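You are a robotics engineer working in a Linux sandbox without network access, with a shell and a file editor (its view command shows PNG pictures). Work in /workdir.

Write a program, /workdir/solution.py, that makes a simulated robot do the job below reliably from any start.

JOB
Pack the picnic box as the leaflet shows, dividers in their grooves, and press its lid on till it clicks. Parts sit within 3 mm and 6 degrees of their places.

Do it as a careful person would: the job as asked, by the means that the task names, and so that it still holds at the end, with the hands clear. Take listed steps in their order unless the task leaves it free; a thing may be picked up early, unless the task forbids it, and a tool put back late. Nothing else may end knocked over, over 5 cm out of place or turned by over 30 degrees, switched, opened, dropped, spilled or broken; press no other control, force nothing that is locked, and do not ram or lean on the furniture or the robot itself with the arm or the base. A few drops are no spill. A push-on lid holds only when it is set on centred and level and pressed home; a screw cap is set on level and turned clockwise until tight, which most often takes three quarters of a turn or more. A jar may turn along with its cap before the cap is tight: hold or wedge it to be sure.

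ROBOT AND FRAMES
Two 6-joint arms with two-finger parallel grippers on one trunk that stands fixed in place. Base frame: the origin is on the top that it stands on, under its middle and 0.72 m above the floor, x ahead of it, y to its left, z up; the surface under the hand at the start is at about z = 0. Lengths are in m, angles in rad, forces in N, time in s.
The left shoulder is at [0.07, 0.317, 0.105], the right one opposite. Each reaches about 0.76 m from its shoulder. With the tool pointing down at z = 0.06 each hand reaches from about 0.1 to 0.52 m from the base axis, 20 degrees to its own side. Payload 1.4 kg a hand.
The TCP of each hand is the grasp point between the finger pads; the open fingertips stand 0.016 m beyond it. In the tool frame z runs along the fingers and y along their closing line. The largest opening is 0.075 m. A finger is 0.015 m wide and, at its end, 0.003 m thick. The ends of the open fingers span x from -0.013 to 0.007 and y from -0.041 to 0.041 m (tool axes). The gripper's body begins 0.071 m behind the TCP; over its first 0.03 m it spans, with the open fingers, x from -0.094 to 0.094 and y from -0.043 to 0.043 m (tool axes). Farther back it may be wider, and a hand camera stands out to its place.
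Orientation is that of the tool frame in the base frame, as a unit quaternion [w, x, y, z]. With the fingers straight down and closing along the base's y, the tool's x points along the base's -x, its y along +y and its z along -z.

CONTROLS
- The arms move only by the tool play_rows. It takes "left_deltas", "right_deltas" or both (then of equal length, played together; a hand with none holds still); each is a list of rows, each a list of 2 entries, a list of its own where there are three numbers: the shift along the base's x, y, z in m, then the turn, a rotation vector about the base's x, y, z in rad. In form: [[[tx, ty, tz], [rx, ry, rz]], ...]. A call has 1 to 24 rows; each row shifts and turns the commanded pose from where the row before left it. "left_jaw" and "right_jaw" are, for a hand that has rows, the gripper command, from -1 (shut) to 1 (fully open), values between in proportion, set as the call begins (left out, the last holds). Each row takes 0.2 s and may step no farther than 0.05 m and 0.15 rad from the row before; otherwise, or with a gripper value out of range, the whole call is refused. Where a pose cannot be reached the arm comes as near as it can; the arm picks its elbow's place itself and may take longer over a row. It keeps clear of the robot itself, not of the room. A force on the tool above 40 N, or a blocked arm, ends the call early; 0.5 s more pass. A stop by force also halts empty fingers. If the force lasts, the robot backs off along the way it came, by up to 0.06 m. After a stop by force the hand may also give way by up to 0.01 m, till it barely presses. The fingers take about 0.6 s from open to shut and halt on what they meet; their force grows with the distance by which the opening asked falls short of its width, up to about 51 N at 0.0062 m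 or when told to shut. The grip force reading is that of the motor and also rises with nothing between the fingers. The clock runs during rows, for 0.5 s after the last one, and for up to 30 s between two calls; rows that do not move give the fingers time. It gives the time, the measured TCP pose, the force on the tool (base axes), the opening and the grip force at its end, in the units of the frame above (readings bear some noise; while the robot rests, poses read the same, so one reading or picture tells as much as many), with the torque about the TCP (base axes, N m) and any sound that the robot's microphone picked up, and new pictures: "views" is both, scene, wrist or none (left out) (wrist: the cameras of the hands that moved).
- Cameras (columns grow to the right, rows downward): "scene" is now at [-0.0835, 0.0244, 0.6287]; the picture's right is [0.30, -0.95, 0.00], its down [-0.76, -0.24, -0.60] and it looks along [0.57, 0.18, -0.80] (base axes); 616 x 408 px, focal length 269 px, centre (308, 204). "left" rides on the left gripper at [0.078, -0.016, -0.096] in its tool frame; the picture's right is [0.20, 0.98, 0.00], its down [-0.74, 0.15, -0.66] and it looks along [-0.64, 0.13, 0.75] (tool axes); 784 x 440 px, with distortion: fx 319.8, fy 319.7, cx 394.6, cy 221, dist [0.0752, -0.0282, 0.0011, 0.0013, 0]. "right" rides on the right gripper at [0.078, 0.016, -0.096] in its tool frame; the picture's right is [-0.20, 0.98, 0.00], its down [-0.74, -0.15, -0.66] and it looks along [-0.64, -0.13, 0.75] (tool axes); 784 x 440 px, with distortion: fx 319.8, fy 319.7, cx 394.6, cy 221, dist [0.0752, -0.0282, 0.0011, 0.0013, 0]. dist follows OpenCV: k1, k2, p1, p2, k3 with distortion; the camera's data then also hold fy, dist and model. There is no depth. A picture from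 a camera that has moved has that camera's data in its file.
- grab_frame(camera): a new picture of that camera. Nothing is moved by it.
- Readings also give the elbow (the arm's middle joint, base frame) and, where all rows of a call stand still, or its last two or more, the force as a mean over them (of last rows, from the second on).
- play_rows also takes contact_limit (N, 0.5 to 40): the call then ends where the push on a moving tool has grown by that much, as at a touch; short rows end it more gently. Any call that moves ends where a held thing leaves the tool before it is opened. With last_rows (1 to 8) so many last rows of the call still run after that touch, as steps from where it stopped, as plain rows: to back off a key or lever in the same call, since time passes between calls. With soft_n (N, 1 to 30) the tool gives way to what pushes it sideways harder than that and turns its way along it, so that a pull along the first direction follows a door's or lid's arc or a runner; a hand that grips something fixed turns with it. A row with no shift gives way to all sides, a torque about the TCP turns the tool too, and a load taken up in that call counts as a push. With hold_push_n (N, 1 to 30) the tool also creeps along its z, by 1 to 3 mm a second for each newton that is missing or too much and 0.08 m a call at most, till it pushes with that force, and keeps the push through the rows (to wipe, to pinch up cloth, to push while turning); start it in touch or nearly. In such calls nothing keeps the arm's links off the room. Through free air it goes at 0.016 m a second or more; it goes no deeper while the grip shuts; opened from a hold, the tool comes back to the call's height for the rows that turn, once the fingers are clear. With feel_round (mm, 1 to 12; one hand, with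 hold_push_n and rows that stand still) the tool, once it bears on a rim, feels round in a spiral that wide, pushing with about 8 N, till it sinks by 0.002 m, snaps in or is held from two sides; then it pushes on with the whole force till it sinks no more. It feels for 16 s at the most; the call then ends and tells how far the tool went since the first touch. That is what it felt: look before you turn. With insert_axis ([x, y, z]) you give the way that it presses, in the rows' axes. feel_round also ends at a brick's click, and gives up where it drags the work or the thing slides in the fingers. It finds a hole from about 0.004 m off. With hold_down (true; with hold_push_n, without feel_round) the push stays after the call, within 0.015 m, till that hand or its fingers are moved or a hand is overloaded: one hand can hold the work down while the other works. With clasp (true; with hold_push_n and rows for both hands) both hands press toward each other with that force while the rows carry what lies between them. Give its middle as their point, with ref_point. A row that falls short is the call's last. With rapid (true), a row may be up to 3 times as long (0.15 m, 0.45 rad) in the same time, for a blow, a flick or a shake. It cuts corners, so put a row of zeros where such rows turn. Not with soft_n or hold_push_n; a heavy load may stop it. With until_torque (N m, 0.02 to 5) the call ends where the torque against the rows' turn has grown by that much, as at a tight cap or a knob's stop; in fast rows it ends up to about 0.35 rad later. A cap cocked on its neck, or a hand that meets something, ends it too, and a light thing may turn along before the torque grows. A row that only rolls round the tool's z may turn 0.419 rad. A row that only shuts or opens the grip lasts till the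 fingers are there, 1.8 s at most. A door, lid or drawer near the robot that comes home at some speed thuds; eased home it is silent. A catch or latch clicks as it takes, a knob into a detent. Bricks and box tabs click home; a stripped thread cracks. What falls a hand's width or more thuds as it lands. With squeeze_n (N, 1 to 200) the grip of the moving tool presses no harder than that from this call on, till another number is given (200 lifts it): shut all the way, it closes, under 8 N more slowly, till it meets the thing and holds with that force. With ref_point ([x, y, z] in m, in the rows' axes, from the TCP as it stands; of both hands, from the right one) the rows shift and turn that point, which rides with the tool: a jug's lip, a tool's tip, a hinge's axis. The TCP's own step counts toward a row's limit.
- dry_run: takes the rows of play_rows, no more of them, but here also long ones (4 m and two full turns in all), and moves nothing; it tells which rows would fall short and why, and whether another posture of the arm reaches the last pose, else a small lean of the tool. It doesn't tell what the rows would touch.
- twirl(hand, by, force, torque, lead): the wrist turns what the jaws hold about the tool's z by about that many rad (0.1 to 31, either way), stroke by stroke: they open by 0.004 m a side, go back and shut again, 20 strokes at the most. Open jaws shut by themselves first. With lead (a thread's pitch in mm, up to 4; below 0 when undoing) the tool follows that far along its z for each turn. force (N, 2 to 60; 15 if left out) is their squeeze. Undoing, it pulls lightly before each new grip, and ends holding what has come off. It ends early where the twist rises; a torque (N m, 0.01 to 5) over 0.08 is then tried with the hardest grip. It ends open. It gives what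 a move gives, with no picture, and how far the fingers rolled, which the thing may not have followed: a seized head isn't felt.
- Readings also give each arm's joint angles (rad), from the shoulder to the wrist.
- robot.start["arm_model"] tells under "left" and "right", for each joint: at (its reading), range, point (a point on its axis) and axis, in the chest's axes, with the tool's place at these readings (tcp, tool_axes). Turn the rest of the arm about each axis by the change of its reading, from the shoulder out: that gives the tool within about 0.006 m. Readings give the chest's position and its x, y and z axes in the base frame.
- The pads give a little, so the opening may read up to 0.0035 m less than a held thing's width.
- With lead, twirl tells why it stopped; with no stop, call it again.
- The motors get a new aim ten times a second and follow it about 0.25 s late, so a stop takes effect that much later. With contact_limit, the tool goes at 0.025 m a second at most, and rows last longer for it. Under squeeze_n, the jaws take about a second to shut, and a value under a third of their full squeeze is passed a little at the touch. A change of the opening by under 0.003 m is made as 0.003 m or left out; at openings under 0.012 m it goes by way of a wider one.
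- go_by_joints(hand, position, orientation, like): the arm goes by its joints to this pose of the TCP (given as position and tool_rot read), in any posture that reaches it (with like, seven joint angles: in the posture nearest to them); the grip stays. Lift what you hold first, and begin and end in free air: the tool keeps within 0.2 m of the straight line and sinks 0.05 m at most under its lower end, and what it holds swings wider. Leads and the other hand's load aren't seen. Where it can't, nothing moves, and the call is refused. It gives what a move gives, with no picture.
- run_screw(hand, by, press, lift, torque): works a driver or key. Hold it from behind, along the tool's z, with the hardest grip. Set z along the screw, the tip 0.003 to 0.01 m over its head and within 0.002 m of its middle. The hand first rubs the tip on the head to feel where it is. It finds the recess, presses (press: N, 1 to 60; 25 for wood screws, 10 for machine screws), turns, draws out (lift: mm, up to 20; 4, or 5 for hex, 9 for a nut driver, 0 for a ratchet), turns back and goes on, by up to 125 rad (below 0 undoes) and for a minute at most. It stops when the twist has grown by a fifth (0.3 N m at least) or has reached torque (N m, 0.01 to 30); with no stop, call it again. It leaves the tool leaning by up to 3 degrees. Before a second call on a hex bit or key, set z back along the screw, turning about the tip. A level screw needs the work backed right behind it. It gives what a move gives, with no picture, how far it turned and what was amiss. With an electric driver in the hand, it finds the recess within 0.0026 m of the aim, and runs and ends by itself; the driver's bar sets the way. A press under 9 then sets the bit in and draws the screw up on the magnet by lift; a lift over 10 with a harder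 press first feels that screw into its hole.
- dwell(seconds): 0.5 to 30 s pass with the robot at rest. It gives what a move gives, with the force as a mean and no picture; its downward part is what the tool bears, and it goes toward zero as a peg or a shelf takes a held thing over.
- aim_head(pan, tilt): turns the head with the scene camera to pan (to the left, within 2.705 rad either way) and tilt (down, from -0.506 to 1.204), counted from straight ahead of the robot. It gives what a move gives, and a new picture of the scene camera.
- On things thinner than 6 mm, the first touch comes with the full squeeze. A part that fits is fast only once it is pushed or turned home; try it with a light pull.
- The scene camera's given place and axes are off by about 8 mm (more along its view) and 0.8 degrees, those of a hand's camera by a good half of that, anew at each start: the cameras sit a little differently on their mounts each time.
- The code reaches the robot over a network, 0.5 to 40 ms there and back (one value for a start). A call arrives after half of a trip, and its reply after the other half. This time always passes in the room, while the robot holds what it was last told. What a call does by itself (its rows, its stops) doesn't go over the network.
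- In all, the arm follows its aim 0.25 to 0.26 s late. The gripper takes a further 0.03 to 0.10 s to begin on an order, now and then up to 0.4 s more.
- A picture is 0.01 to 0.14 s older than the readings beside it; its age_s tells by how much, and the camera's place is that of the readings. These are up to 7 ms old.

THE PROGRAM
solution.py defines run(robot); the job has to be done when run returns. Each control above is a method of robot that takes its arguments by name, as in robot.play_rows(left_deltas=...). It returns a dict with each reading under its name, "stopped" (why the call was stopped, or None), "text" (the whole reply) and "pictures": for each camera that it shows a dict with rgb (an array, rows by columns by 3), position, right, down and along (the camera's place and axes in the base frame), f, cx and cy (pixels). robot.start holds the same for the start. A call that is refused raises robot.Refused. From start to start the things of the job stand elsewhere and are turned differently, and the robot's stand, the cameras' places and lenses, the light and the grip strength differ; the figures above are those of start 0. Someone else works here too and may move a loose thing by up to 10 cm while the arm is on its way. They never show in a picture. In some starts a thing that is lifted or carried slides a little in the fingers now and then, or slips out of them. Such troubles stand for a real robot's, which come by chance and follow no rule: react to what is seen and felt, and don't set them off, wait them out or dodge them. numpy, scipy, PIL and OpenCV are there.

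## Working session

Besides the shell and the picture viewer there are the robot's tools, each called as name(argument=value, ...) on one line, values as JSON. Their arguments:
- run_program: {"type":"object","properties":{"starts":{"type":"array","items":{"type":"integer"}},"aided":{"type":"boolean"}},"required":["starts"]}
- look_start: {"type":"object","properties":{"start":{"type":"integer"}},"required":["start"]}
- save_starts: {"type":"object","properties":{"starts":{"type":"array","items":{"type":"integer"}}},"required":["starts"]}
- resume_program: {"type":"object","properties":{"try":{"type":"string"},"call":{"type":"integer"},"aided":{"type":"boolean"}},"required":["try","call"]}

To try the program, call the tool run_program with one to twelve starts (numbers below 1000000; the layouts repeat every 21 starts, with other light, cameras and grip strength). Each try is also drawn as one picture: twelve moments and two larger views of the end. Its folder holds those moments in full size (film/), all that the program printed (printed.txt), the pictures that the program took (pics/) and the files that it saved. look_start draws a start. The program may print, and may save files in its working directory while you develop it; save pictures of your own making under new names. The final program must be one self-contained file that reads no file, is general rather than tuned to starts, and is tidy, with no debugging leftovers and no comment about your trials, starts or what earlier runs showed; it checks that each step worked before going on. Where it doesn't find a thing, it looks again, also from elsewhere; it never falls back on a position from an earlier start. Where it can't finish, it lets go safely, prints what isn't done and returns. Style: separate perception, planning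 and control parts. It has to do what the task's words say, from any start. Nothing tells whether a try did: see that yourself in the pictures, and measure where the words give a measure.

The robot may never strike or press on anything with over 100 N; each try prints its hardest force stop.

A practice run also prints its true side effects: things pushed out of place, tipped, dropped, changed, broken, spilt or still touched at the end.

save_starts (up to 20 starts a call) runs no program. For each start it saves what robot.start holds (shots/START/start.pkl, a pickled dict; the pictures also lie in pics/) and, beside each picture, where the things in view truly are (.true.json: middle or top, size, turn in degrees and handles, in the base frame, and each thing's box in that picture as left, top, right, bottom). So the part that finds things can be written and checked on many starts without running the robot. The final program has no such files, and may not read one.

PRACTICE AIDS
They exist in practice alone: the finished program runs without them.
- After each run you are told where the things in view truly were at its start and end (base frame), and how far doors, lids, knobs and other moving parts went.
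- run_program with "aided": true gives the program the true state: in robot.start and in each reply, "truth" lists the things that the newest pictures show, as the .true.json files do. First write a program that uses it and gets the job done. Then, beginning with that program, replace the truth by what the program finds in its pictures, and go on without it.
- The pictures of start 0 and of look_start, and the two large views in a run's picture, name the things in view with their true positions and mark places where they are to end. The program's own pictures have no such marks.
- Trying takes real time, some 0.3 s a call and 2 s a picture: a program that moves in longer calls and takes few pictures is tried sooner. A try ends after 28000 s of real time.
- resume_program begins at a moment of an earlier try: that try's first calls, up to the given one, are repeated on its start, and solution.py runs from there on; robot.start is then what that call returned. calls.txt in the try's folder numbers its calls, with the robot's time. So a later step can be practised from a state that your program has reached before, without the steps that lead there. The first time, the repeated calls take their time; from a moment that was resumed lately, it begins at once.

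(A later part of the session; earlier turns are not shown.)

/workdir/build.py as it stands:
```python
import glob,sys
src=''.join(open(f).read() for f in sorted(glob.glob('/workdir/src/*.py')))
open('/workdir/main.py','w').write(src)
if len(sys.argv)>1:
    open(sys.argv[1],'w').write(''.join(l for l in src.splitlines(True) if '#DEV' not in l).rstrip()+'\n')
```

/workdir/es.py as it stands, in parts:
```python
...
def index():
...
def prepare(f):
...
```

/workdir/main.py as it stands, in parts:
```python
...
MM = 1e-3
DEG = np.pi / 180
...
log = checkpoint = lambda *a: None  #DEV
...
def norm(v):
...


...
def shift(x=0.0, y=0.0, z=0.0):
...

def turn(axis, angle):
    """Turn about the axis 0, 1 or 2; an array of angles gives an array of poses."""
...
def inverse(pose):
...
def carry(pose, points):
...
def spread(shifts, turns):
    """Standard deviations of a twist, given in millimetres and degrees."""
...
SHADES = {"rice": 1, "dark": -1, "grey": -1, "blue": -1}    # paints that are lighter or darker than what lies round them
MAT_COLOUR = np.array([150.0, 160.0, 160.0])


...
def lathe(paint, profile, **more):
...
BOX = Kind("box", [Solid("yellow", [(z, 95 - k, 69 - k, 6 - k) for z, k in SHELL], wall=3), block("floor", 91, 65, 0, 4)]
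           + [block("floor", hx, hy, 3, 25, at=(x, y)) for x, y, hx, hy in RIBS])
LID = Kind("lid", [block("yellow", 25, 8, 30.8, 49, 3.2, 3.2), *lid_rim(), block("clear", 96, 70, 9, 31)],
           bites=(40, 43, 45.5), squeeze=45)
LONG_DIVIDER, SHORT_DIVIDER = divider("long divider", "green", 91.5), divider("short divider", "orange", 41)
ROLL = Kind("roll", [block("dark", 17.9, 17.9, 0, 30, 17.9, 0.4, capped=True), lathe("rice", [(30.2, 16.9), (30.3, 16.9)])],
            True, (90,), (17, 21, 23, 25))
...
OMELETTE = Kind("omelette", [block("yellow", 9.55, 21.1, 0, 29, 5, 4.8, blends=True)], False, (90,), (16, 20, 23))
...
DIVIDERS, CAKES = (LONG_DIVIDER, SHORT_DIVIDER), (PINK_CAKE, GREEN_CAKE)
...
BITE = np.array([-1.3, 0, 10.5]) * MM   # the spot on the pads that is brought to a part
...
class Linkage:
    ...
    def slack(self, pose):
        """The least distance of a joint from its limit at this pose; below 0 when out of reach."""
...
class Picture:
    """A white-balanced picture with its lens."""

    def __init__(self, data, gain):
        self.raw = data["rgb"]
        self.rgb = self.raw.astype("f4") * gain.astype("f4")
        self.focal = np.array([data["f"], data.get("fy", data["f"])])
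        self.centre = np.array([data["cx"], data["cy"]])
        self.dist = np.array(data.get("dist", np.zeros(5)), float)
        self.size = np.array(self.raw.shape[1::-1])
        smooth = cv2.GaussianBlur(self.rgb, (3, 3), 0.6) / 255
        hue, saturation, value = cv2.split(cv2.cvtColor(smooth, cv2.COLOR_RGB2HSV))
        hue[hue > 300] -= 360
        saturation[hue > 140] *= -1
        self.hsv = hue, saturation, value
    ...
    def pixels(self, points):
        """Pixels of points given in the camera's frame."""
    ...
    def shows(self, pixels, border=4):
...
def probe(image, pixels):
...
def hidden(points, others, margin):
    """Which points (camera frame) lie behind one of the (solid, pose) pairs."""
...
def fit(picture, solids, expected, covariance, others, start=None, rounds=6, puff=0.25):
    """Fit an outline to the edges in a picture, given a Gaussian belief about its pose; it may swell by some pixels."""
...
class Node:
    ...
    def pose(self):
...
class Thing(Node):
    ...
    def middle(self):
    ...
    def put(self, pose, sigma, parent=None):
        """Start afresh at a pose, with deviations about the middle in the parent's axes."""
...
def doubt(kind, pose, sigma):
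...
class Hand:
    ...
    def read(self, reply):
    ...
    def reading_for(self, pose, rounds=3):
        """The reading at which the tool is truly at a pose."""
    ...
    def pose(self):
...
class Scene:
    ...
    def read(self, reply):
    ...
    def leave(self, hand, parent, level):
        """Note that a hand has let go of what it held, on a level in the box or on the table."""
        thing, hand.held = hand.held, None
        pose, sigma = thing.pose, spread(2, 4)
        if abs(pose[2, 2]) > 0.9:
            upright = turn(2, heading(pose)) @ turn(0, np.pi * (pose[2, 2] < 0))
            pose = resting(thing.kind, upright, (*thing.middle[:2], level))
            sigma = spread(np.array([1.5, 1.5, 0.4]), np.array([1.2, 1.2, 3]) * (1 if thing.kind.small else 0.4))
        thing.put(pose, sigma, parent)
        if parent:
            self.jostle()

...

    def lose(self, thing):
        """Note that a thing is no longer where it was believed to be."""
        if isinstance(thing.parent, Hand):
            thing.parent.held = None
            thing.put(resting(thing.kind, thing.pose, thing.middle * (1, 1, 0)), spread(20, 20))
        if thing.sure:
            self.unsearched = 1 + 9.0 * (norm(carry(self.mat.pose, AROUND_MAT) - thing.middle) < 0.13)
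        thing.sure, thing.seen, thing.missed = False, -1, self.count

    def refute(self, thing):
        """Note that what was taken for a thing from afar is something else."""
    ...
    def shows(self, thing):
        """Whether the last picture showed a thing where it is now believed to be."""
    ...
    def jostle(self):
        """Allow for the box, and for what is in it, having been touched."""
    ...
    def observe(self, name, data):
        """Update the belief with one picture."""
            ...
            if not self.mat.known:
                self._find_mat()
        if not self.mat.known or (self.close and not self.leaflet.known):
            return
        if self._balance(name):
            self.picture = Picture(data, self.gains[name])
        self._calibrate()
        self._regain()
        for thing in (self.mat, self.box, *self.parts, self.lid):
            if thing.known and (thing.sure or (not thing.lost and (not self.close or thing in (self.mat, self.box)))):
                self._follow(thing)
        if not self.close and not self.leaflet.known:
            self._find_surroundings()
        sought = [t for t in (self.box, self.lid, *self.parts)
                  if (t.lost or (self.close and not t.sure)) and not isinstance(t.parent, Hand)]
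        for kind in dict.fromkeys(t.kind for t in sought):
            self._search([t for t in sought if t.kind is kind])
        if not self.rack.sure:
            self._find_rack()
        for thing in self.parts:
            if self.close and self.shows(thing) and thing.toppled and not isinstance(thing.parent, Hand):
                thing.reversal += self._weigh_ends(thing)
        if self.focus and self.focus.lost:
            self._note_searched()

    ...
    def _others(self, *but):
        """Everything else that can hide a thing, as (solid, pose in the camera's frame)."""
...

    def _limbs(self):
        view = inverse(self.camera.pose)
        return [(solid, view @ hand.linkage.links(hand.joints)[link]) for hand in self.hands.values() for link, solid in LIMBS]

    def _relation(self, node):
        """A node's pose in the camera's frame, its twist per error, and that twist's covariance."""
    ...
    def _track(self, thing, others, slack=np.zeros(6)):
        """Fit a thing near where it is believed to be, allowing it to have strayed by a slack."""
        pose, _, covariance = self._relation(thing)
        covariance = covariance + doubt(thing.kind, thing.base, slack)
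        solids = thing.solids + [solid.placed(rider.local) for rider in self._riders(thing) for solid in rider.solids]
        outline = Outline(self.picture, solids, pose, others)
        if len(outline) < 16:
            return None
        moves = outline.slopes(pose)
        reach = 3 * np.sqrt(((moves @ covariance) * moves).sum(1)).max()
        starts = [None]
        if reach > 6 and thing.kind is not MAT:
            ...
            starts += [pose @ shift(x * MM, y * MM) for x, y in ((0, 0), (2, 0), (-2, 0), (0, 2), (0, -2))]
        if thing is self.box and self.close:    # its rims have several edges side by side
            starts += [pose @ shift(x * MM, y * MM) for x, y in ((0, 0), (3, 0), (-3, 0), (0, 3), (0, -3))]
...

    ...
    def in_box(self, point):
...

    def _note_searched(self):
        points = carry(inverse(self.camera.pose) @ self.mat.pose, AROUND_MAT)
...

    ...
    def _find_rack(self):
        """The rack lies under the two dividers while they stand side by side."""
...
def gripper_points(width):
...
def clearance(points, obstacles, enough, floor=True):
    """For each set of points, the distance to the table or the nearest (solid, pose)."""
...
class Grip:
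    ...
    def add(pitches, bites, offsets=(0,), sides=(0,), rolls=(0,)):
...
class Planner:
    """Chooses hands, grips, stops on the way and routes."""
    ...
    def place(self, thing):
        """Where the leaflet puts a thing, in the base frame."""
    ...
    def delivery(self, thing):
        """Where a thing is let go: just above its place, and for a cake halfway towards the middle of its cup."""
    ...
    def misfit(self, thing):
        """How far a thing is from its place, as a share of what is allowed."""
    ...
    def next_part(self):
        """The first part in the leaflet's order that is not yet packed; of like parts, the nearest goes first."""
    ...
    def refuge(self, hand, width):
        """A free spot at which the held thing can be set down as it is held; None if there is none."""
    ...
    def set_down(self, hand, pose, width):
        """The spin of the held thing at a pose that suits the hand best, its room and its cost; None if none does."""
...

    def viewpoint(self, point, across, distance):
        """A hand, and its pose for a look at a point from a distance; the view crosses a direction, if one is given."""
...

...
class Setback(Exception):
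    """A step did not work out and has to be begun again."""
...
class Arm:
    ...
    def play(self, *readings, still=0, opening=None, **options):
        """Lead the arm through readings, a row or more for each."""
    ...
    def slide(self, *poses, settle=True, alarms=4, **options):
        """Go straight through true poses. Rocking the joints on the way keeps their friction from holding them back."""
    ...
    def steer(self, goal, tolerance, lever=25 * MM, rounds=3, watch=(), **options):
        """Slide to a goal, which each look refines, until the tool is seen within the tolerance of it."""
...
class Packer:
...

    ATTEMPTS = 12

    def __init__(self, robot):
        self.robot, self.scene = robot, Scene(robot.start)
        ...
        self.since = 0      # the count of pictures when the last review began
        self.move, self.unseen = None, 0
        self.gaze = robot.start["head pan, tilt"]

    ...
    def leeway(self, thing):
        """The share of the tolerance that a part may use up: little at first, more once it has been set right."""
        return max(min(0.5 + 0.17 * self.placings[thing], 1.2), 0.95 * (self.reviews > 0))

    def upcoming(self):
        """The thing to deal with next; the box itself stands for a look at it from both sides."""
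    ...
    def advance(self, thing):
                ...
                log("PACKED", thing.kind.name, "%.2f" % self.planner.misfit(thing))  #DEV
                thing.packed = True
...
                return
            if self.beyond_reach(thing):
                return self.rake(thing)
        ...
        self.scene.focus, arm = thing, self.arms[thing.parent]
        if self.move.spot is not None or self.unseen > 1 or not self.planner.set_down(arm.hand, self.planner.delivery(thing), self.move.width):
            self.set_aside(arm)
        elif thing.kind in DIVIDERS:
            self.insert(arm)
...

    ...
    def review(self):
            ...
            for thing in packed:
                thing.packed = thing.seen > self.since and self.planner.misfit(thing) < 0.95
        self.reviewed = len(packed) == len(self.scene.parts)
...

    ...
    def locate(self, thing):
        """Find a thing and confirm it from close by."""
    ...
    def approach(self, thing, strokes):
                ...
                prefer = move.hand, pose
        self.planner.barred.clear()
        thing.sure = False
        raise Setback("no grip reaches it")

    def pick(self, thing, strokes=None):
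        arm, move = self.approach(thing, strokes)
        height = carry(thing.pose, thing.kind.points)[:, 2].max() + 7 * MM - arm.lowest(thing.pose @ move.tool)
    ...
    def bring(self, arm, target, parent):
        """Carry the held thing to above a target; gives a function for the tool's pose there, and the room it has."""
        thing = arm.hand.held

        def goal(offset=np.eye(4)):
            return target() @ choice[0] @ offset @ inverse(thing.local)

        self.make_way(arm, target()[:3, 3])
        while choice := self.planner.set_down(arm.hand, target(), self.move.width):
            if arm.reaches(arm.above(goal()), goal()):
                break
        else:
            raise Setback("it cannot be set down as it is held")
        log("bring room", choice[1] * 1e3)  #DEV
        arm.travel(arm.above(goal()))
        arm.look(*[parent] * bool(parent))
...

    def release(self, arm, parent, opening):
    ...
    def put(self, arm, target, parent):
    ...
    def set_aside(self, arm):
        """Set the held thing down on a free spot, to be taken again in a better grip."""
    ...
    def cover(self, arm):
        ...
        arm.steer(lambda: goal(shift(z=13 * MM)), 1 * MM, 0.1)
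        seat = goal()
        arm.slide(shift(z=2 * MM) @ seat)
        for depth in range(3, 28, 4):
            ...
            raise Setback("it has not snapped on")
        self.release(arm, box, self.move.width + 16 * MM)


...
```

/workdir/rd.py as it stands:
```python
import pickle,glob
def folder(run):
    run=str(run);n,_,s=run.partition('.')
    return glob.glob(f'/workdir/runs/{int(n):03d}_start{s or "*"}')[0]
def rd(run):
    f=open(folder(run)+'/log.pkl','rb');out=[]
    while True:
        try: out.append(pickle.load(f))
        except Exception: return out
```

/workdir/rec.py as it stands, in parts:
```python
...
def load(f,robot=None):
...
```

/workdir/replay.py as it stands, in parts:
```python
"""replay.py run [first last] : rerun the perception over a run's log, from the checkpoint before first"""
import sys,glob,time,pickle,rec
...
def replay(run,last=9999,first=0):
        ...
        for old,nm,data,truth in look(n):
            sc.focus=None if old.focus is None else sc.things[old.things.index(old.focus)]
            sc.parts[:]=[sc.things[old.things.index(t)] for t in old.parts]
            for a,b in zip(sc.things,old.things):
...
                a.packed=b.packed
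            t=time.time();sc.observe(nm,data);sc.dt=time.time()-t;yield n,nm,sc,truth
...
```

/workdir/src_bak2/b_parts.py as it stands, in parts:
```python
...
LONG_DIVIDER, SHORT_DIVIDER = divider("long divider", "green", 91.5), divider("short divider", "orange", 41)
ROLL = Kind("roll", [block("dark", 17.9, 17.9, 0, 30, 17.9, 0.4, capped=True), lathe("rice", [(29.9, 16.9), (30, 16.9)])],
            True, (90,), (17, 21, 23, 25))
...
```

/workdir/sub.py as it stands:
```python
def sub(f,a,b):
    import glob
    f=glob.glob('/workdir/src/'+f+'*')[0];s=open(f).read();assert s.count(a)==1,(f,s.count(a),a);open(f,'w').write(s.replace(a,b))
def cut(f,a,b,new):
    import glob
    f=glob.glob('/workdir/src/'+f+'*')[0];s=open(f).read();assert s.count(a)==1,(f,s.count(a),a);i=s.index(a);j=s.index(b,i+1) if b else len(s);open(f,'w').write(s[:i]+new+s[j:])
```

```bash
cd /workdir && python3 - <<'E'
from sub import *
sub('d','''    def lose(self, thing):''','''    def settle(self, thing, pose):
        """Note that a divider is held by its grooves, at a pose that they fix."""
        thing.put(pose, spread(np.array([0.3, 0.3, 0.1]), np.array([0.5, 0.5, 0.2])), self.box)

    def lose(self, thing):''')
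sub('f','''                thing.packed = True
                return
''','''                thing.packed = True
                if thing.kind in DIVIDERS and self.planner.misfit(thing) < 1:
                    self.scene.settle(thing, self.planner.place(thing))
                return
''')
s=open('replay.py').read()
s=s.replace("for a,b in zip(sc.things,old.things): a.packed=b.packed","""for a,b in zip(sc.things,old.things):
                if b.packed and not a.packed and a.kind in DIVIDERS: sc.settle(a,Planner(sc).place(a))
                a.packed=b.packed""")
open('replay.py','w').write(s)
E
python3 build.py && time python3 ev.py e1 34.19 34.64 34.69 34.74 34.75 34.80
```

```text
## e1
  box 569 sup 0.913 snug 0.729 wide 0.047 <.75: 0.049;  long  437 sup 0.970 snug 0.838 wide 0.000 <.75: 0.009;  short 121 sup 0.900 snug 0.748 wide 0.017 <.75: 0.132;
  held roll     n 11 along  1.50±0.29 side -0.48±0.50 z -0.87±0.58 rms 1.67 >1.8: 0.36 max 2.1
  held cup      n 20 along -0.65±0.48 side  0.53±0.43 z  0.95±0.30 rms 1.06 >1.8: 0.05 max 1.8
  held cake     n 13 along  0.76±0.82 side  0.23±0.70 z -0.38±1.08 rms 1.34 >1.8: 0.15 max 2.6
  held omelette n 25 along -0.75±1.26 side -0.28±1.16 z  1.44±1.41 rms 1.89 >1.8: 0.40 max 4.0
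  held bottle   n  4 along -0.22±0.46 side  0.78±0.37 z  0.58±0.54 rms 1.00 >1.8: 0.00 max 1.3
  held lid      n 18 along  2.74±1.21 side  1.33±0.57 z  0.00±0.00 rms 3.33 >1.8: 0.78 max 4.4
  box  roll     n 48 along  0.70±0.32 side -0.20±0.45 z -0.17±0.21 rms 0.92 >1.8: 0.00 max 1.4
  box  cup      n 29 along -0.01±0.40 side  0.09±0.43 z  1.02±0.44 rms 0.59 >1.8: 0.00 max 1.1
  box  cake     n 41 along  0.37±0.53 side  0.12±0.61 z  0.49±0.59 rms 0.90 >1.8: 0.00 max 1.4
  box  omelette n 28 along -0.03±0.80 side -0.01±0.67 z -0.32±0.08 rms 1.05 >1.8: 0.11 max 3.3
  box  bottle   n 14 along  0.08±0.51 side  0.26±0.73 z -0.07±0.19 rms 0.93 >1.8: 0.00 max 1.4
  box  lid      n  4 along  0.71±2.13 side  0.86±0.40 z  0.00±0.00 rms 2.44 >1.8: 0.75 max 3.1Traceback (most recent call last):
  File "/workdir/ev.py", line 9, in job
    for n,nm,sc,truth in replay(run):
                         ~~~~~~^^^^^
  File "/workdir/replay.py", line 18, in replay
    getattr(sc,kw)(*[sc.things[v] if k=='T' else sc.hands[v] if k=='H' else v for k,v in r]);continue
    ~~~~~~~~~~~~~~^^^^^^^^^^^^^^^^^^^^^^^^^^^^^^^^^^^^^^^^^^^^^^^^^^^^^^^^^^^^^^^^^^^^^^^^^^
  File "/workdir/main.py", line 875, in take
    held = pinched(thing.kind, inverse(hand.pose) @ (thing.pose if pose is None else pose), planned)
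                                                     ^^^^^^^^^^
  File "/workdir/main.py", line 673, in pose
    return self.parent.pose @ self.local if self.parent else self.local
                                                             ^^^^^^^^^^
  File "/workdir/main.py", line 669, in local
    return self.base @ twisted(self.belief.mean[self.slot])
           ~~~~~~~~~~^~~~~~~~~~~~~~~~~~~~~~~~~~~~~~~~~~~~~~
ValueError: matmul: Input operand 0 does not have enough dimensions (has 0, gufunc core with signature (n?,k),(k,m?)->(n?,m?) requires 1)
Traceback (most recent call last):
  File "/workdir/ev.py", line 9, in job
    for n,nm,sc,truth in replay(run):
                         ~~~~~~^^^^^
  File "/workdir/replay.py", line 18, in replay
    getattr(sc,kw)(*[sc.things[v] if k=='T' else sc.hands[v] if k=='H' else v for k,v in r]);continue
    ~~~~~~~~~~~~~~^^^^^^^^^^^^^^^^^^^^^^^^^^^^^^^^^^^^^^^^^^^^^^^^^^^^^^^^^^^^^^^^^^^^^^^^^^
  File "/workdir/main.py", line 875, in take
    held = pinched(thing.kind, inverse(hand.pose) @ (thing.pose if pose is None else pose), planned)
                                                     ^^^^^^^^^^
  File "/workdir/main.py", line 673, in pose
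    return self.parent.pose @ self.local if self.parent else self.local
                                                             ^^^^^^^^^^
  File "/workdir/main.py", line 669, in local
    return self.base @ twisted(self.belief.mean[self.slot])
           ~~~~~~~~~~^~~~~~~~~~~~~~~~~~~~~~~~~~~~~~~~~~~~~~
ValueError: matmul: Input operand 0 does not have enough dimensions (has 0, gufunc core with signature (n?,k),(k,m?)->(n?,m?) requires 1)

real	5m26.294s
user	10m7.048s
sys	0m1.882s
```

```bash
cd /workdir && python3 - <<'E'
s=open('replay.py').read()
s=s.replace("            sc.focus=None if","""            for kd in(ROLL,OMELETTE):
                I=[i for i,t in enumerate(sc.things) if t.kind is kd];A=[sc.things[i] for i in I];B=[old.things[i] for i in I]
                def dist(a,b): return (norm(a.middle-b.middle).clip(max=.1) if a.known and b.known else .05*(a.known!=b.known))+(isinstance(a.parent,Hand)!=isinstance(b.parent,Hand))
                for i,a in zip(I,min(itertools.permutations(A),key=lambda p:sum(dist(a,b) for a,b in zip(p,B)))): sc.things[i]=a
            sc.focus=None if""")
open('replay.py','w').write(s)
E
python3 replay.py 34.75 472 530 | cut -c1-200; python3 rv.py 34.75 1.0 784 440 476 479 484 490
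```

```text
472 l lid70
475 l T err(-2.3 11.3 -0.4) true(-263.8 -85.6 25.0) t0/0 lid72
477 l T err(-2.3 11.2 -0.1) true(-263.8 -85.6 25.0) t0/0 WIDE lid83
482 l H err(-3.7 0.4 -0.0) true(4.2 -2.8 84.0) t1/1 WIDE box90 LD94 SD74 lid94
484 l H err(-3.6 0.7 -0.1) true(2.8 -1.4 69.0) t0/0 box90 LD94 SD74 lid96
486 l H err(-3.7 0.8 0.7) true(4.9 -0.7 57.0) t0/0 box91 LD100 SD77 lid97
488 l H err(-3.5 1.0 0.2) true(4.2 -0.0 57.0) t1/1 box91 LD100 SD72 lid96
490 l H err(-3.3 0.3 -0.0) true(3.5 -0.7 57.0) t0/0 box91 LD100 SD72 lid96
501 l H err(-3.9 -0.3 0.2) true(3.5 0.7 85.0) t1/1 box91 LD93 SD75 lid95
503 l H err(-4.3 -0.0 0.3) true(4.2 -0.0 69.0) t0/0 box88 LD95 SD76 lid96
505 l H err(-4.0 0.1 0.6) true(4.2 -1.4 55.0) t0/0 box90 LD100 SD75 lid95
507 l H err(-4.1 0.0 0.6) true(4.2 -0.0 58.0) t0/0 box90 LD100 SD74 lid96
509 l H err(-0.5 -0.1 0.6) true(3.5 -0.7 56.0) t0/0 WIDE box95 LD100 SD79 lid96
520 l H err(-4.1 0.5 0.3) true(2.1 -0.7 86.0) t1/1 WIDE box90 LD95 SD73 lid97
522 l H err(-3.9 0.6 -0.4) true(3.5 -0.7 68.0) t0/0 box87 LD97 SD75 lid96
524 l H err(-3.4 0.6 0.4) true(2.8 -0.0 57.0) t0/0 box90 LD100 SD71 lid96
```

View /workdir/v/a.png

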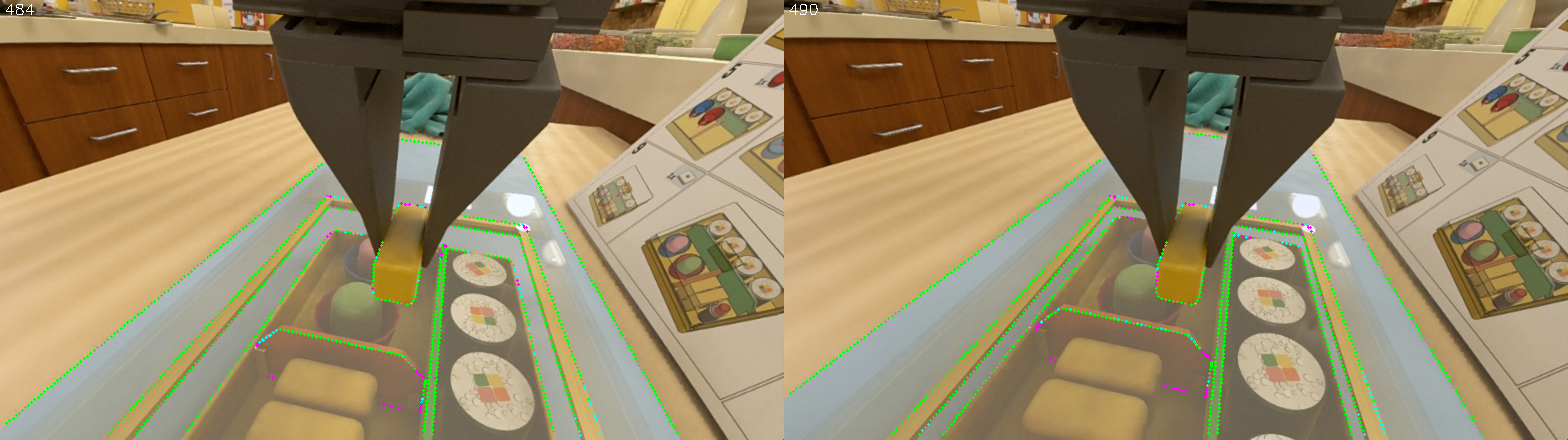

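```bash
cd /workdir && cat > a.py <<'E'
import sys,rec,glob,re
from main import *
np.set_printoptions(precision=0,suppress=True,linewidth=220)
pts={'rice':(21,43.5+11,34.2),'rice2':(-21,43.5+11,34.2),'LDtop':(0,19,38),'SDface':(17.2,-10,30),'om':(32,-25,33),'nori':(39,43.5,24),'GC':(-13,-25,39),'floor':(40,5,4),'mat':(0,-80,0)}
for d in sorted(glob.glob('runs/034_start*'))+['runs/033_start15','runs/033_start18','runs/033_start4','runs/033_start8']:
    rows={}
    for f in sorted(glob.glob(d+'/snap/[0-9]*[lr].pkl'))[-22:]:
        sc,nm,data,tr=rec.load(f)
        if not sc.parts[-1].parent is sc.box: continue
        held=isinstance(sc.lid.parent,Hand) and sc.in_box(sc.lid.middle)
        eye=carry(inverse(sc.box.pose),sc.cameras[nm].pose[None,:3,3])[0]
        if abs(eye[1])>.08 or eye[0]<.05 or eye[0]>.2: continue
        p=Picture(data,sc.gains[nm]);px=p.pixels(carry(inverse(sc.cameras[nm].pose)@sc.box.pose,np.array(list(pts.values()))*MM))
        rows[held]=probe(p.rgb,px[None])[0]
    for k,v in rows.items(): print(d[5:],'lid' if k else '   ',*v)
print(list(pts))
E
python3 a.py
```

```text
034_start19     [204. 188. 148.] [190. 174. 138.] [118. 134.  84.] [115.  91.  70.] [178. 142.  79.] [96. 86. 68.] [134. 139.  86.] [128. 107.  72.] [117.  90.  69.]
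034_start19 lid [191. 173. 134.] [192. 177. 147.] [114. 132.  82.] [113.  87.  67.] [170. 135.  74.] [93. 84. 67.] [129. 135.  83.] [116.  98.  68.] [109.  84.  62.]
034_start64     [217. 203. 166.] [205. 191. 157.] [123. 136.  92.] [118.  93.  72.] [178. 145.  82.] [219. 203. 167.] [132. 142.  88.] [126. 105.  73.] [125.  96.  74.]
034_start64 lid [206. 190. 156.] [184. 169. 135.] [113. 132.  84.] [117.  91.  70.] [170. 138.  79.] [93. 88. 71.] [128. 137.  85.] [114.  97.  69.] [110.  88.  70.]
034_start69     [188. 179. 150.] [182. 174. 147.] [110. 123.  79.] [131. 105.  66.] [151. 119.  68.] [91. 81. 64.] [122. 127.  79.] [114.  96.  65.] [99. 82. 60.]
034_start69 lid [201. 187. 154.] [202. 187. 157.] [125. 142.  92.] [147. 118.  74.] [168. 134.  77.] [97. 87. 67.] [139. 146.  91.] [123. 104.  73.] [116.  94.  67.]
034_start74     [185. 174. 142.] [198. 192. 164.] [118. 130.  86.] [111.  90.  69.] [170. 138.  79.] [94. 85. 69.] [132. 138.  88.] [117. 100.  69.] [112.  88.  65.]
034_start74 lid [174. 162. 129.] [193. 182. 153.] [115. 121.  81.] [110.  88.  69.] [166. 135.  74.] [109. 101.  80.] [130. 136.  86.] [112.  95.  67.] [116.  94.  67.]
034_start75 lid [173. 155. 122.] [185. 170. 137.] [105. 122.  75.] [101.  81.  61.] [159. 127.  65.] [197. 182. 151.] [121. 126.  75.] [108.  90.  62.] [118.  96.  62.]
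034_start75     [185. 167. 132.] [201. 184. 148.] [111. 121.  81.] [101.  82.  62.] [165. 130.  70.] [87. 79. 63.] [124. 129.  78.] [114.  94.  63.] [104.  85.  58.]
034_start80     [219. 202. 164.] [209. 195. 160.] [ 93. 128.  67.] [84. 36.  1.] [212. 160.  46.] [16.  9.  0.] [47. 36. 19.] [89. 63. 11.] [94. 99. 94.]
033_start15     [233. 213. 177.] [236. 218. 185.] [124. 143.  95.] [122.  97.  80.] [194. 158.  94.] [113. 105.  88.] [145. 154.  99.] [134. 113.  84.] [124.  96.  76.]
033_start15 lid [194. 179. 147.] [191. 174. 147.] [107. 128.  81.] [105.  85.  70.] [170. 136.  81.] [96. 87. 66.] [126. 134.  87.] [109.  93.  72.] [103.  81.  65.]
033_start18     [190. 173. 145.] [197. 182. 153.] [103. 117.  79.] [97. 80. 63.] [160. 131.  76.] [89. 82. 64.] [116. 125.  78.] [105.  88.  65.] [98. 78. 63.]
033_start18 lid [204. 187. 153.] [206. 188. 158.] [115. 135.  89.] [112.  90.  73.] [172. 139.  82.] [91. 84. 72.] [134. 144.  91.] [112.  95.  71.] [108.  86.  67.]
033_start4     [187. 172. 139.] [183. 168. 136.] [104. 118.  78.] [102.  83.  64.] [160. 131.  75.] [187. 171. 141.] [123. 132.  82.] [102.  88.  64.] [95. 81. 61.]
033_start4 lid [175. 159. 127.] [167. 152. 123.] [109. 122.  82.] [101.  81.  65.] [148. 117.  66.] [82. 76. 63.] [116. 126.  77.] [100.  86.  62.] [89. 75. 57.]
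033_start8     [197. 180. 148.] [191. 175. 144.] [106. 120.  78.] [102.  80.  61.] [161. 129.  73.] [188. 170. 139.] [117. 123.  76.] [115.  94.  66.] [101.  78.  60.]
033_start8 lid [202. 182. 146.] [188. 170. 137.] [115. 136.  87.] [112.  85.  66.] [166. 132.  72.] [97. 86. 72.] [133. 138.  87.] [113.  97.  70.] [107.  83.  64.]
['rice', 'rice2', 'LDtop', 'SDface', 'om', 'nori', 'GC', 'floor', 'mat']
```

```bash
cd /workdir && python3 - <<'E'
from sub import *
sub('c','''    """A white-balanced picture with its lens."""

    def __init__(self, data, gain):
        self.raw = data["rgb"]
        self.rgb = self.raw.astype("f4") * gain.astype("f4")
''','''    """A white-balanced picture with its lens, less the veil of something milky that it was taken through."""

    def __init__(self, data, gain, veil=np.zeros(3)):
        self.raw = data["rgb"]
        self.rgb = (self.raw.astype("f4") * gain.astype("f4") - veil.astype("f4")).clip(0) / (1 - veil.astype("f4") / 140)
''')
sub('b','''MAT_COLOUR = np.array([150.0, 160.0, 160.0])
''','''MAT_COLOUR, LID_VEIL = np.array([150.0, 160.0, 160.0]), np.array([60.0, 58.0, 55.0])
''')
sub('d','''        for thing in (self.mat, self.box, *self.parts, self.lid):
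            if thing.known and''','''        plain = self.picture
        boxed = Picture(data, self.gains[name], LID_VEIL) if self._under_lid() else plain
        for thing in (self.mat, self.box, *self.parts, self.lid):
            self.picture = boxed if self.box in (thing, thing.parent) and thing is not self.lid else plain
            if thing.known and''')
sub('d','''    def _limbs(self):''','''    def _under_lid(self):
        """Whether the box is seen through the lid's dome."""
        view = inverse(self.camera.pose)
        return (self.lid.parent is not None and self.box.known
                and hidden(carry(view, self.box.middle[None]), [(LID.solids[-1], view @ self.lid.pose)], 0.0)[0])

    def _limbs(self):''')
sub('d','''        if thing is self.box and self.close:    # its rims''','''        if thing.kind.small and isinstance(thing.parent, Hand) and slack.any():     # it may have swung between the pads
            swings = shift(*BITE) @ turn(1, np.array([-18, 18, -36, 36]) * DEG) @ shift(*-BITE)
            starts += list(pose @ inverse(thing.local) @ swings @ thing.local)
        if thing is self.box and self.close:    # its rims''')
sub('d','''        if not self.rack.sure:
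            self._find_rack()
''','''        if not self.rack.sure:
            self._find_rack()
        for thing in self.parts:
            if thing.kind.small and not (thing.sure or thing.lost or thing.parent) and self._displaced(thing):
                self.refute(thing)
''')
sub('d','''    def _note_searched(self):''','''    def _displaced(self, thing):
        """Whether the picture shows some other part where a thing was thought to be."""
        return not self.shows(thing) and any(
            other.kind.small and other.sure and self.shows(other) and norm(other.middle - thing.middle) < min(other.kind.half) + 8 * MM
            for other in self.parts)

    def _note_searched(self):''')
sub('e','''    def viewpoint(self''','''    def entry(self, hand, pose, width):
        """The level sidestep at which the held thing comes down on a tool pose most freely."""
        steps = np.array(list(itertools.product(*[(0, -1.5, 1.5, -3, 3, -4.5, 4.5)] * 2, [0]))) * MM @ self.scene.box.pose[:3, :3].T
        obstacles = self.obstacles(hand.held, self.scene.mat)
        obstacles = [(solid, there) for solid, there in obstacles if solid is not BOX.solids[1]]
        body = np.vstack([carry(shift(z=k * MM) @ pose @ hand.held.local, hand.held.kind.points) for k in (2, 10, 18)])
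        room = np.minimum(clearance(body + steps[:, None], obstacles, 5 * MM, floor=False),
                          clearance(carry(pose, gripper_points(width)) + steps[:, None], obstacles, 5 * MM, floor=False) + 1 * MM)
        best = (room - 0.3 * norm(steps)).argmax()
        return steps[best] * (room[best] > room[0] + 1 * MM)

    def neighbour(self, thing):
        """The loose part that stands nearest to a thing, if one is near enough to be in the fingers' way."""
        gaps = {other: clearance(other.middle[None], [(solid, thing.pose) for solid in thing.solids], 0.1, floor=False)
                for other in self.scene.parts if other.kind.small and not (other.lost or other.parent or other is thing)}
        return min((other for other in gaps if gaps[other] < 0.07), key=lambda other: (other.sure, gaps[other]), default=None)

    def viewpoint(self''')
sub('f','''        if parent:
            arm.steer(lambda: shift(z=35 * MM) @ goal(), 1.2 * MM, watch=[parent])
        arm.steer(goal, (1.2 if parent else 2.5) * MM, rounds=2)
        cupped = parent and arm.hand.held.kind in CAKES
''','''        thing = arm.hand.held
        cupped = parent and thing.kind in CAKES
        if parent:
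            aside = np.zeros(3) if cupped else self.planner.entry(arm.hand, goal(), self.move.width)
            log("   entry", aside @ parent.pose[:3, :3] * 1e3)  #DEV
            arm.steer(lambda: shift(*aside + (0, 0, 35 * MM)) @ goal(), 1.2 * MM, watch=[parent])
            if aside.any():
                arm.steer(lambda: shift(*aside + (0, 0, 6 * MM)) @ goal(), 3 * MM, rounds=1)
        arm.steer(goal, (1.2 if parent else 2.5) * MM, rounds=2)
        if parent and thing.lost:
            self.unseen += 1
            raise Setback("it has shifted in the fingers")
''')
sub('f','''        self.planner.barred.clear()
        thing.sure = False
        raise Setback("no grip reaches it")
''','''        self.planner.barred.clear()
        thing.sure = False
        if thing is self.upcoming() and (other := self.planner.neighbour(thing)):
            self.pick(other) if other.sure else self.locate(other)
        raise Setback("no grip reaches it")
''')
sub('f','''        if self.move.spot is not None or self.unseen > 1 or not self.planner.set_down(arm.hand, self.planner.delivery(thing), self.move.width):
            self.set_aside(arm)
''','''        due = thing is (self.planner.next_part() or self.scene.lid) and self.move.spot is None and self.unseen < 2
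        if not (due and self.planner.set_down(arm.hand, self.planner.delivery(thing), self.move.width)):
            self.set_aside(arm)
''')
cut('f','''        seat = goal()
''','''        self.release(arm, box, self.move.width + 16 * MM)''','''        along, most = self.PRESSES[self.presses % len(self.PRESSES)]
        seat = goal(shift(along * MM))
        arm.slide(shift(z=2 * MM) @ seat)
        for depth in (3, 5, 7, 9, 12, 16, 20, 24):
            if not arm.snapped and arm.hand.force[2] < most:
                arm.play(arm.hand.reading_for(shift(z=-depth * MM) @ seat), still=2)
                log("   press", depth, arm.hand.force)  #DEV
        arm.play(arm.hand.reading_for(shift(z=10 * MM * (not arm.snapped)) @ seat))
        if not arm.snapped:     # its rim may have shifted something, so the box is looked over again
            self.presses, self.reviewed = self.presses + 1, False
            self.scene.jostle()
            self.move.spot = self.planner.refuge(arm.hand, self.move.width)
            raise Setback("it has not snapped on")
''')
sub('f','''    ATTEMPTS = 12
''','''    ATTEMPTS = 12
    PRESSES = ((0, 19), (-2, 21), (2, 21), (0, 30))     # the lid's sidestep along the box in mm, and the force in N
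''')
sub('f','''        self.move, self.unseen = None, 0
''','''        self.move, self.unseen, self.presses = None, 0, 0
''')
sub('f','''0.95 * (self.reviews > 0))''','''0.83 * (self.reviews > 0))''')
sub('f','''thing.packed = thing.seen > self.since and self.planner.misfit(thing) < 0.95''','''thing.packed = thing.seen > self.since and self.planner.misfit(thing) < max(0.83, self.leeway(thing))''')
E
python3 build.py && python3 replay.py 34.75 482 530 | cut -c1-200; python3 rv.py 34.75 1.0 784 440 484 490; cat sub.py smoke.py
```

```text
482 l H err(-0.6 0.5 0.1) true(4.2 -2.8 84.0) t1/1 box92 LD99 SD88 lid94
484 l H err(-0.5 0.7 0.0) true(2.8 -1.4 69.0) t0/0 box95 LD99 SD96 lid96
486 l H err(-0.7 0.8 0.9) true(4.9 -0.7 57.0) t0/0 box99 LD100 SD96 lid97
488 l H err(-0.4 1.0 0.4) true(4.2 -0.0 57.0) t1/1 box98 LD100 SD94 lid96
490 l H err(-0.4 0.3 0.1) true(3.5 -0.7 57.0) t0/0 box99 LD100 SD94 lid96
501 l H err(-0.9 -0.3 0.2) true(3.5 0.7 85.0) t0/1 box93 LD95 SD88 lid95
503 l H err(-1.4 -0.0 0.4) true(4.2 -0.0 69.0) t0/0 box96 LD98 SD97 lid96
505 l H err(-1.1 0.1 0.7) true(4.2 -1.4 55.0) t0/0 box97 LD100 SD89 lid95
507 l H err(-1.2 -0.0 0.8) true(4.2 -0.0 58.0) t0/0 box98 LD100 SD93 lid96
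509 l H err(-0.4 -0.1 0.7) true(3.5 -0.7 56.0) t0/0 box98 LD100 SD90 lid96
520 l H err(-1.0 0.5 0.4) true(2.1 -0.7 86.0) t1/1 box91 LD98 SD91 lid97
522 l H err(-0.9 0.6 -0.2) true(3.5 -0.7 68.0) t0/0 box92 LD99 SD88 lid96
524 l H err(-0.4 0.6 0.5) true(2.8 -0.0 57.0) t0/0 box98 LD100 SD92 lid96
def sub(f,a,b):
    import glob
    f=glob.glob('/workdir/src/'+f+'*')[0];s=open(f).read();assert s.count(a)==1,(f,s.count(a),a);open(f,'w').write(s.replace(a,b))
def cut(f,a,b,new):
    import glob
    f=glob.glob('/workdir/src/'+f+'*')[0];s=open(f).read();assert s.count(a)==1,(f,s.count(a),a);i=s.index(a);j=s.index(b,i+1) if b else len(s);open(f,'w').write(s[:i]+new+s[j:])
"""runs solution.py against a kinematic mock until the first pictures stop making sense; catches plain errors"""
import sys,os,pickle,numpy as np,runpy,tempfile
from main import *
class Done(BaseException): pass
class R:
    class Refused(Exception): pass
    def __init__(s): s.start=pickle.load(open('/workdir/shots/5/start.pkl','rb'));s.r=dict(s.start);s.n=0
    def play_rows(s,**k):
        s.n+=1
        if s.n>3: raise Done
        return dict(s.r,stopped=None,text='')
    def dry_run(s,**k): return dict(stopped=None,text='')
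    def grab_frame(s,camera): return dict(pictures=s.start['pictures'])
    def aim_head(s,**k): return dict(s.r)
os.chdir(tempfile.mkdtemp())
try: runpy.run_path('/workdir/solution.py')['run'](R())
except Done: print('smoke ok')
```

```bash
cd /workdir && (python3 ev.py e2 34.19 34.64 34.69 34.74 34.75 34.80 > e.txt 2>&1 &) ; cat > a.py <<'E'
import sys,rec,glob,time
from main import *
np.set_printoptions(precision=1,suppress=True,linewidth=220)
for d in ('runs/034_start80','runs/034_start64'):
    done=set()
    for f in sorted(glob.glob(d+'/snap/[0-9]*[lr].pkl')):
        sc,nm,data,tr=rec.load(f);h=sc.hands[nm];t=h.held
        if t is None or not t.kind.small or not sc.in_box(t.middle) or t in done or sc.parts.index(t) in done: continue
        pl=Planner(sc);c=pl.set_down(h,pl.delivery(t),h.girth)
        if not c: continue
        done.add(sc.parts.index(t));t0=time.time()
        e=pl.entry(h,pl.delivery(t)@c[0]@inverse(t.local),h.girth)
        print(t.kind.name,e@sc.box.pose[:3,:3]*1e3,'%.1f'%(c[1]*1e3),'%.2fs'%(time.time()-t0),end=' | ')
    print()
pk=rec.load(sorted(glob.glob('runs/034_start73/snap/cp*.pkl'))[4]);t=pk.upcoming();o=pk.planner.neighbour(t);print(t.kind.name,o and (o.kind.name,o.sure))
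E
python3 a.py; python3 lg.py 34.73 | cut -c1-400
```

```text
roll [0. 0. 0.] 4.5 0.02s | roll [3. 0. 0.] -0.0 0.04s | roll [0. 0. 0.] 2.2 0.04s | roll [0. 0. 0.] 1.3 0.06s | blue cup [0. 0. 0.] 8.3 0.03s | red cup [0. 0. 0.] 8.2 0.06s | pink cake [0. 0. 0.] 4.8 0.03s | green cake [0. 0. 0.] 4.5 0.02s | omelette [0. 0. 0.] 6.5 0.03s | omelette [ 1.5  0.  -0. ] 6.3 0.03s | bottle [-1.5  0.  -0. ] 3.9 0.01s | 
roll [0. 0. 0.] 3.6 0.10s | roll [0. 0. 0.] 1.4 0.12s | roll [0. 0. 0.] 1.8 0.07s | roll [0. 0. 0.] 1.5 0.04s | blue cup [0. 0. 0.] 8.3 0.07s | red cup [0. 0. 0.] 6.4 0.04s | pink cake [0. 0. 0.] 3.4 0.06s | green cake [0. 0. 0.] 4.2 0.10s | omelette [0. 0. 0.] 3.2 0.06s | omelette [ 3.  0. -0.] 5.7 0.11s | bottle [0. 0. 0.] 4.4 0.04s | 
short divider ('roll', False)
## 73 | 0 box  | 6 LD r0° h-0.3 =0.62[-0.4 1.8 -0.1 0. -0. -0.2] | 53 LD ok0.62 | 53 SD !no grip reaches it++++++++ | 83 SD
```

```bash
cd /workdir && sleep 240; while pgrep -f "ev.py e2" >/dev/null; do sleep 5; done; cat e.txt
```

```text
Traceback (most recent call last):
  File "/workdir/ev.py", line 9, in job
    for n,nm,sc,truth in replay(run):
                         ~~~~~~^^^^^
  File "/workdir/replay.py", line 18, in replay
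    getattr(sc,kw)(*[sc.things[v] if k=='T' else sc.hands[v] if k=='H' else v for k,v in r]);continue
    ~~~~~~~~~~~~~~^^^^^^^^^^^^^^^^^^^^^^^^^^^^^^^^^^^^^^^^^^^^^^^^^^^^^^^^^^^^^^^^^^^^^^^^^^
  File "/workdir/main.py", line 875, in take
    held = pinched(thing.kind, inverse(hand.pose) @ (thing.pose if pose is None else pose), planned)
                                                     ^^^^^^^^^^
  File "/workdir/main.py", line 673, in pose
    return self.parent.pose @ self.local if self.parent else self.local
                                                             ^^^^^^^^^^
  File "/workdir/main.py", line 669, in local
    return self.base @ twisted(self.belief.mean[self.slot])
           ~~~~~~~~~~^~~~~~~~~~~~~~~~~~~~~~~~~~~~~~~~~~~~~~
ValueError: matmul: Input operand 0 does not have enough dimensions (has 0, gufunc core with signature (n?,k),(k,m?)->(n?,m?) requires 1)
Traceback (most recent call last):
  File "/workdir/ev.py", line 9, in job
    for n,nm,sc,truth in replay(run):
                         ~~~~~~^^^^^
  File "/workdir/replay.py", line 18, in replay
    getattr(sc,kw)(*[sc.things[v] if k=='T' else sc.hands[v] if k=='H' else v for k,v in r]);continue
    ~~~~~~~~~~~~~~^^^^^^^^^^^^^^^^^^^^^^^^^^^^^^^^^^^^^^^^^^^^^^^^^^^^^^^^^^^^^^^^^^^^^^^^^^
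  File "/workdir/main.py", line 875, in take
    held = pinched(thing.kind, inverse(hand.pose) @ (thing.pose if pose is None else pose), planned)
                                                     ^^^^^^^^^^
  File "/workdir/main.py", line 673, in pose
    return self.parent.pose @ self.local if self.parent else self.local
                                                             ^^^^^^^^^^
  File "/workdir/main.py", line 669, in local
    return self.base @ twisted(self.belief.mean[self.slot])
           ~~~~~~~~~~^~~~~~~~~~~~~~~~~~~~~~~~~~~~~~~~~~~~~~
ValueError: matmul: Input operand 0 does not have enough dimensions (has 0, gufunc core with signature (n?,k),(k,m?)->(n?,m?) requires 1)
Traceback (most recent call last):
  File "/workdir/ev.py", line 9, in job
    for n,nm,sc,truth in replay(run):
                         ~~~~~~^^^^^
  File "/workdir/replay.py", line 18, in replay
    getattr(sc,kw)(*[sc.things[v] if k=='T' else sc.hands[v] if k=='H' else v for k,v in r]);continue
    ~~~~~~~~~~~~~~^^^^^^^^^^^^^^^^^^^^^^^^^^^^^^^^^^^^^^^^^^^^^^^^^^^^^^^^^^^^^^^^^^^^^^^^^^
  File "/workdir/main.py", line 875, in take
    held = pinched(thing.kind, inverse(hand.pose) @ (thing.pose if pose is None else pose), planned)
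                                                     ^^^^^^^^^^
  File "/workdir/main.py", line 673, in pose
    return self.parent.pose @ self.local if self.parent else self.local
                                                             ^^^^^^^^^^
  File "/workdir/main.py", line 669, in local
    return self.base @ twisted(self.belief.mean[self.slot])
           ~~~~~~~~~~^~~~~~~~~~~~~~~~~~~~~~~~~~~~~~~~~~~~~~
ValueError: matmul: Input operand 0 does not have enough dimensions (has 0, gufunc core with signature (n?,k),(k,m?)->(n?,m?) requires 1)
34.74
34.75
34.80
## e2
  box 488 sup 0.905 snug 0.722 wide 0.029 <.75: 0.066;  long  360 sup 0.965 snug 0.832 wide 0.000 <.75: 0.014;  short 74 sup 0.926 snug 0.757 wide 0.027 <.75: 0.041;
  held roll     n 29 along  1.49±0.56 side -0.47±0.43 z -0.83±0.54 rms 1.71 >1.8: 0.41 max 2.6
  held cup      n 14 along -0.05±1.02 side  0.46±0.41 z  1.02±0.25 rms 1.20 >1.8: 0.14 max 2.0
  held cake     n 10 along  0.60±0.57 side  0.33±0.52 z -0.52±0.52 rms 1.03 >1.8: 0.00 max 1.7
  held omelette n 19 along -0.52±1.32 side  0.08±1.06 z  1.15±1.37 rms 1.77 >1.8: 0.21 max 3.8
  held bottle   n  3 along -0.37±0.51 side  0.72±0.43 z  0.61±0.56 rms 1.05 >1.8: 0.00 max 1.3
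  held lid      n  8 along  0.30±0.55 side  1.16±0.44 z  0.00±0.00 rms 1.39 >1.8: 0.25 max 1.9
  box  roll     n 30 along  0.85±0.31 side -0.12±0.55 z -0.25±0.20 rms 1.07 >1.8: 0.00 max 1.4
  box  cup      n 23 along  0.18±0.49 side  0.07±0.43 z  1.06±0.39 rms 0.69 >1.8: 0.00 max 1.6
  box  cake     n 29 along  0.28±0.51 side  0.11±0.60 z  0.35±0.63 rms 0.85 >1.8: 0.00 max 1.4
  box  omelette n 22 along  0.02±0.70 side  0.09±0.67 z -0.44±0.19 rms 0.97 >1.8: 0.14 max 2.8
  box  bottle   n 11 along  0.15±0.56 side  0.29±0.81 z -0.14±0.07 rms 1.03 >1.8: 0.00 max 1.4
  box  lid      n  3 along -0.86±0.76 side  0.69±0.16 z  0.00±0.00 rms 1.35 >1.8: 0.33 max 2.0
```

```bash
cd /workdir && python3 - <<'E'
from sub import *
sub('b','''lathe("rice", [(30.2, 16.9), (30.3, 16.9)])''','''lathe("rice", [(29.9, 16.9), (30, 16.9)])''')
E
python3 build.py; cat > a.py <<'E'
from es import *
import multiprocessing as mp
def job(f):
    sc,nm,data,true=prepare(f)
    for t in sc.parts: t.packed=t.parent is sc.box
    sc.observe(nm,data);out=[]
    for i,(p,x) in true.items():
        t=sc.parts[i];pose=sc._relation(t)[0]
        if norm(pose[:3,3])>.24: continue
        cov=doubt(t.kind,t.base,spread(np.array([1.5,1.5,.02]),np.array([.05,.05,2])))
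        solids=t.solids[1:] if t.kind is ROLL else t.solids
        m=fit(sc.picture,solids,pose,cov,sc._others(t),puff=3)
        if not m or m.count<35 or m.support<.8: continue
        W=inverse(sc.box.pose)@sc.camera.pose;e=carry(W@m.pose,t.kind.middle[None])[0];d=e-W[:3,3];h=d[:2]/norm(d[:2])
        al=(e-p)[:2]@h*1e3
        out.append((t.kind.name.split()[-1],m.dbg[4],m.dbg[4]*norm(m.pose[:3,3])/.32,al,norm(d[:2])/-d[2]))
    return out
if __name__=='__main__':
    with mp.Pool(2) as p: R=sum(p.map(job,index()[1::5],4),[])
    for k in dict.fromkeys(r[0] for r in R):
        v=np.array([r[1:] for r in R if r[0]==k]);print(k,len(v),'swell px %.2f mm %.2f along %.2f tan %.2f'%tuple(np.median(v,0)),v.std(0).round(2).tolist(),'slope',np.polyfit(v[:,3],v[:,2],1).round(2).tolist())
E
time python3 a.py; python3 replay.py 34.80 140 150 2>&1 | cut -c1-200 | tail -5;  python3 - <<'E'
from replay import *
try:
  for n,nm,sc,tr in replay('34.80',260):
    last=n,[(t.known,t.sure) for t in sc.parts],[k for k,m in sc.fits]
except Exception as e: print(last)
E
```

```text
roll 268 swell px 0.27 mm 0.16 along 0.82 tan 0.72 [0.15, 0.09, 0.57, 0.34] slope [0.87, 0.16]
cup 70 swell px 0.46 mm 0.29 along 0.01 tan 0.56 [0.26, 0.15, 0.51, 0.26] slope [0.95, -0.47]
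cake 40 swell px 0.20 mm 0.11 along 0.14 tan 0.50 [0.16, 0.09, 0.55, 0.15] slope [1.48, -0.45]
omelette 30 swell px -0.21 mm -0.14 along 0.48 tan 0.50 [0.15, 0.09, 0.74, 0.23] slope [0.35, 0.35]
bottle 9 swell px 0.32 mm 0.21 along 0.66 tan 0.66 [0.13, 0.09, 0.79, 0.23] slope [1.18, -0.14]
143 l T err(0.0 -0.8 1.2) true(-315.1 -226.5 9.0) t1/0 fin96 lid*96 rol*100 rol*99 rol*100 BC*94
147 r fin86 rol96 rol100
150 r fin89 rol99 rol95 WIDE rol100
(249, [(True, np.True_), (True, np.True_), (True, np.True_), (True, np.True_), (True, np.True_), (False, False), (True, np.True_), (True, np.True_), (True, False), (True, np.True_), (True, np.True_), (False, False), (True, np.True_)], ['fingers', 'mat', 'box', 'long divider', 'blue cup', 'lid'])
real	1m0.012s
user	1m55.387s
sys	0m1.232s
```

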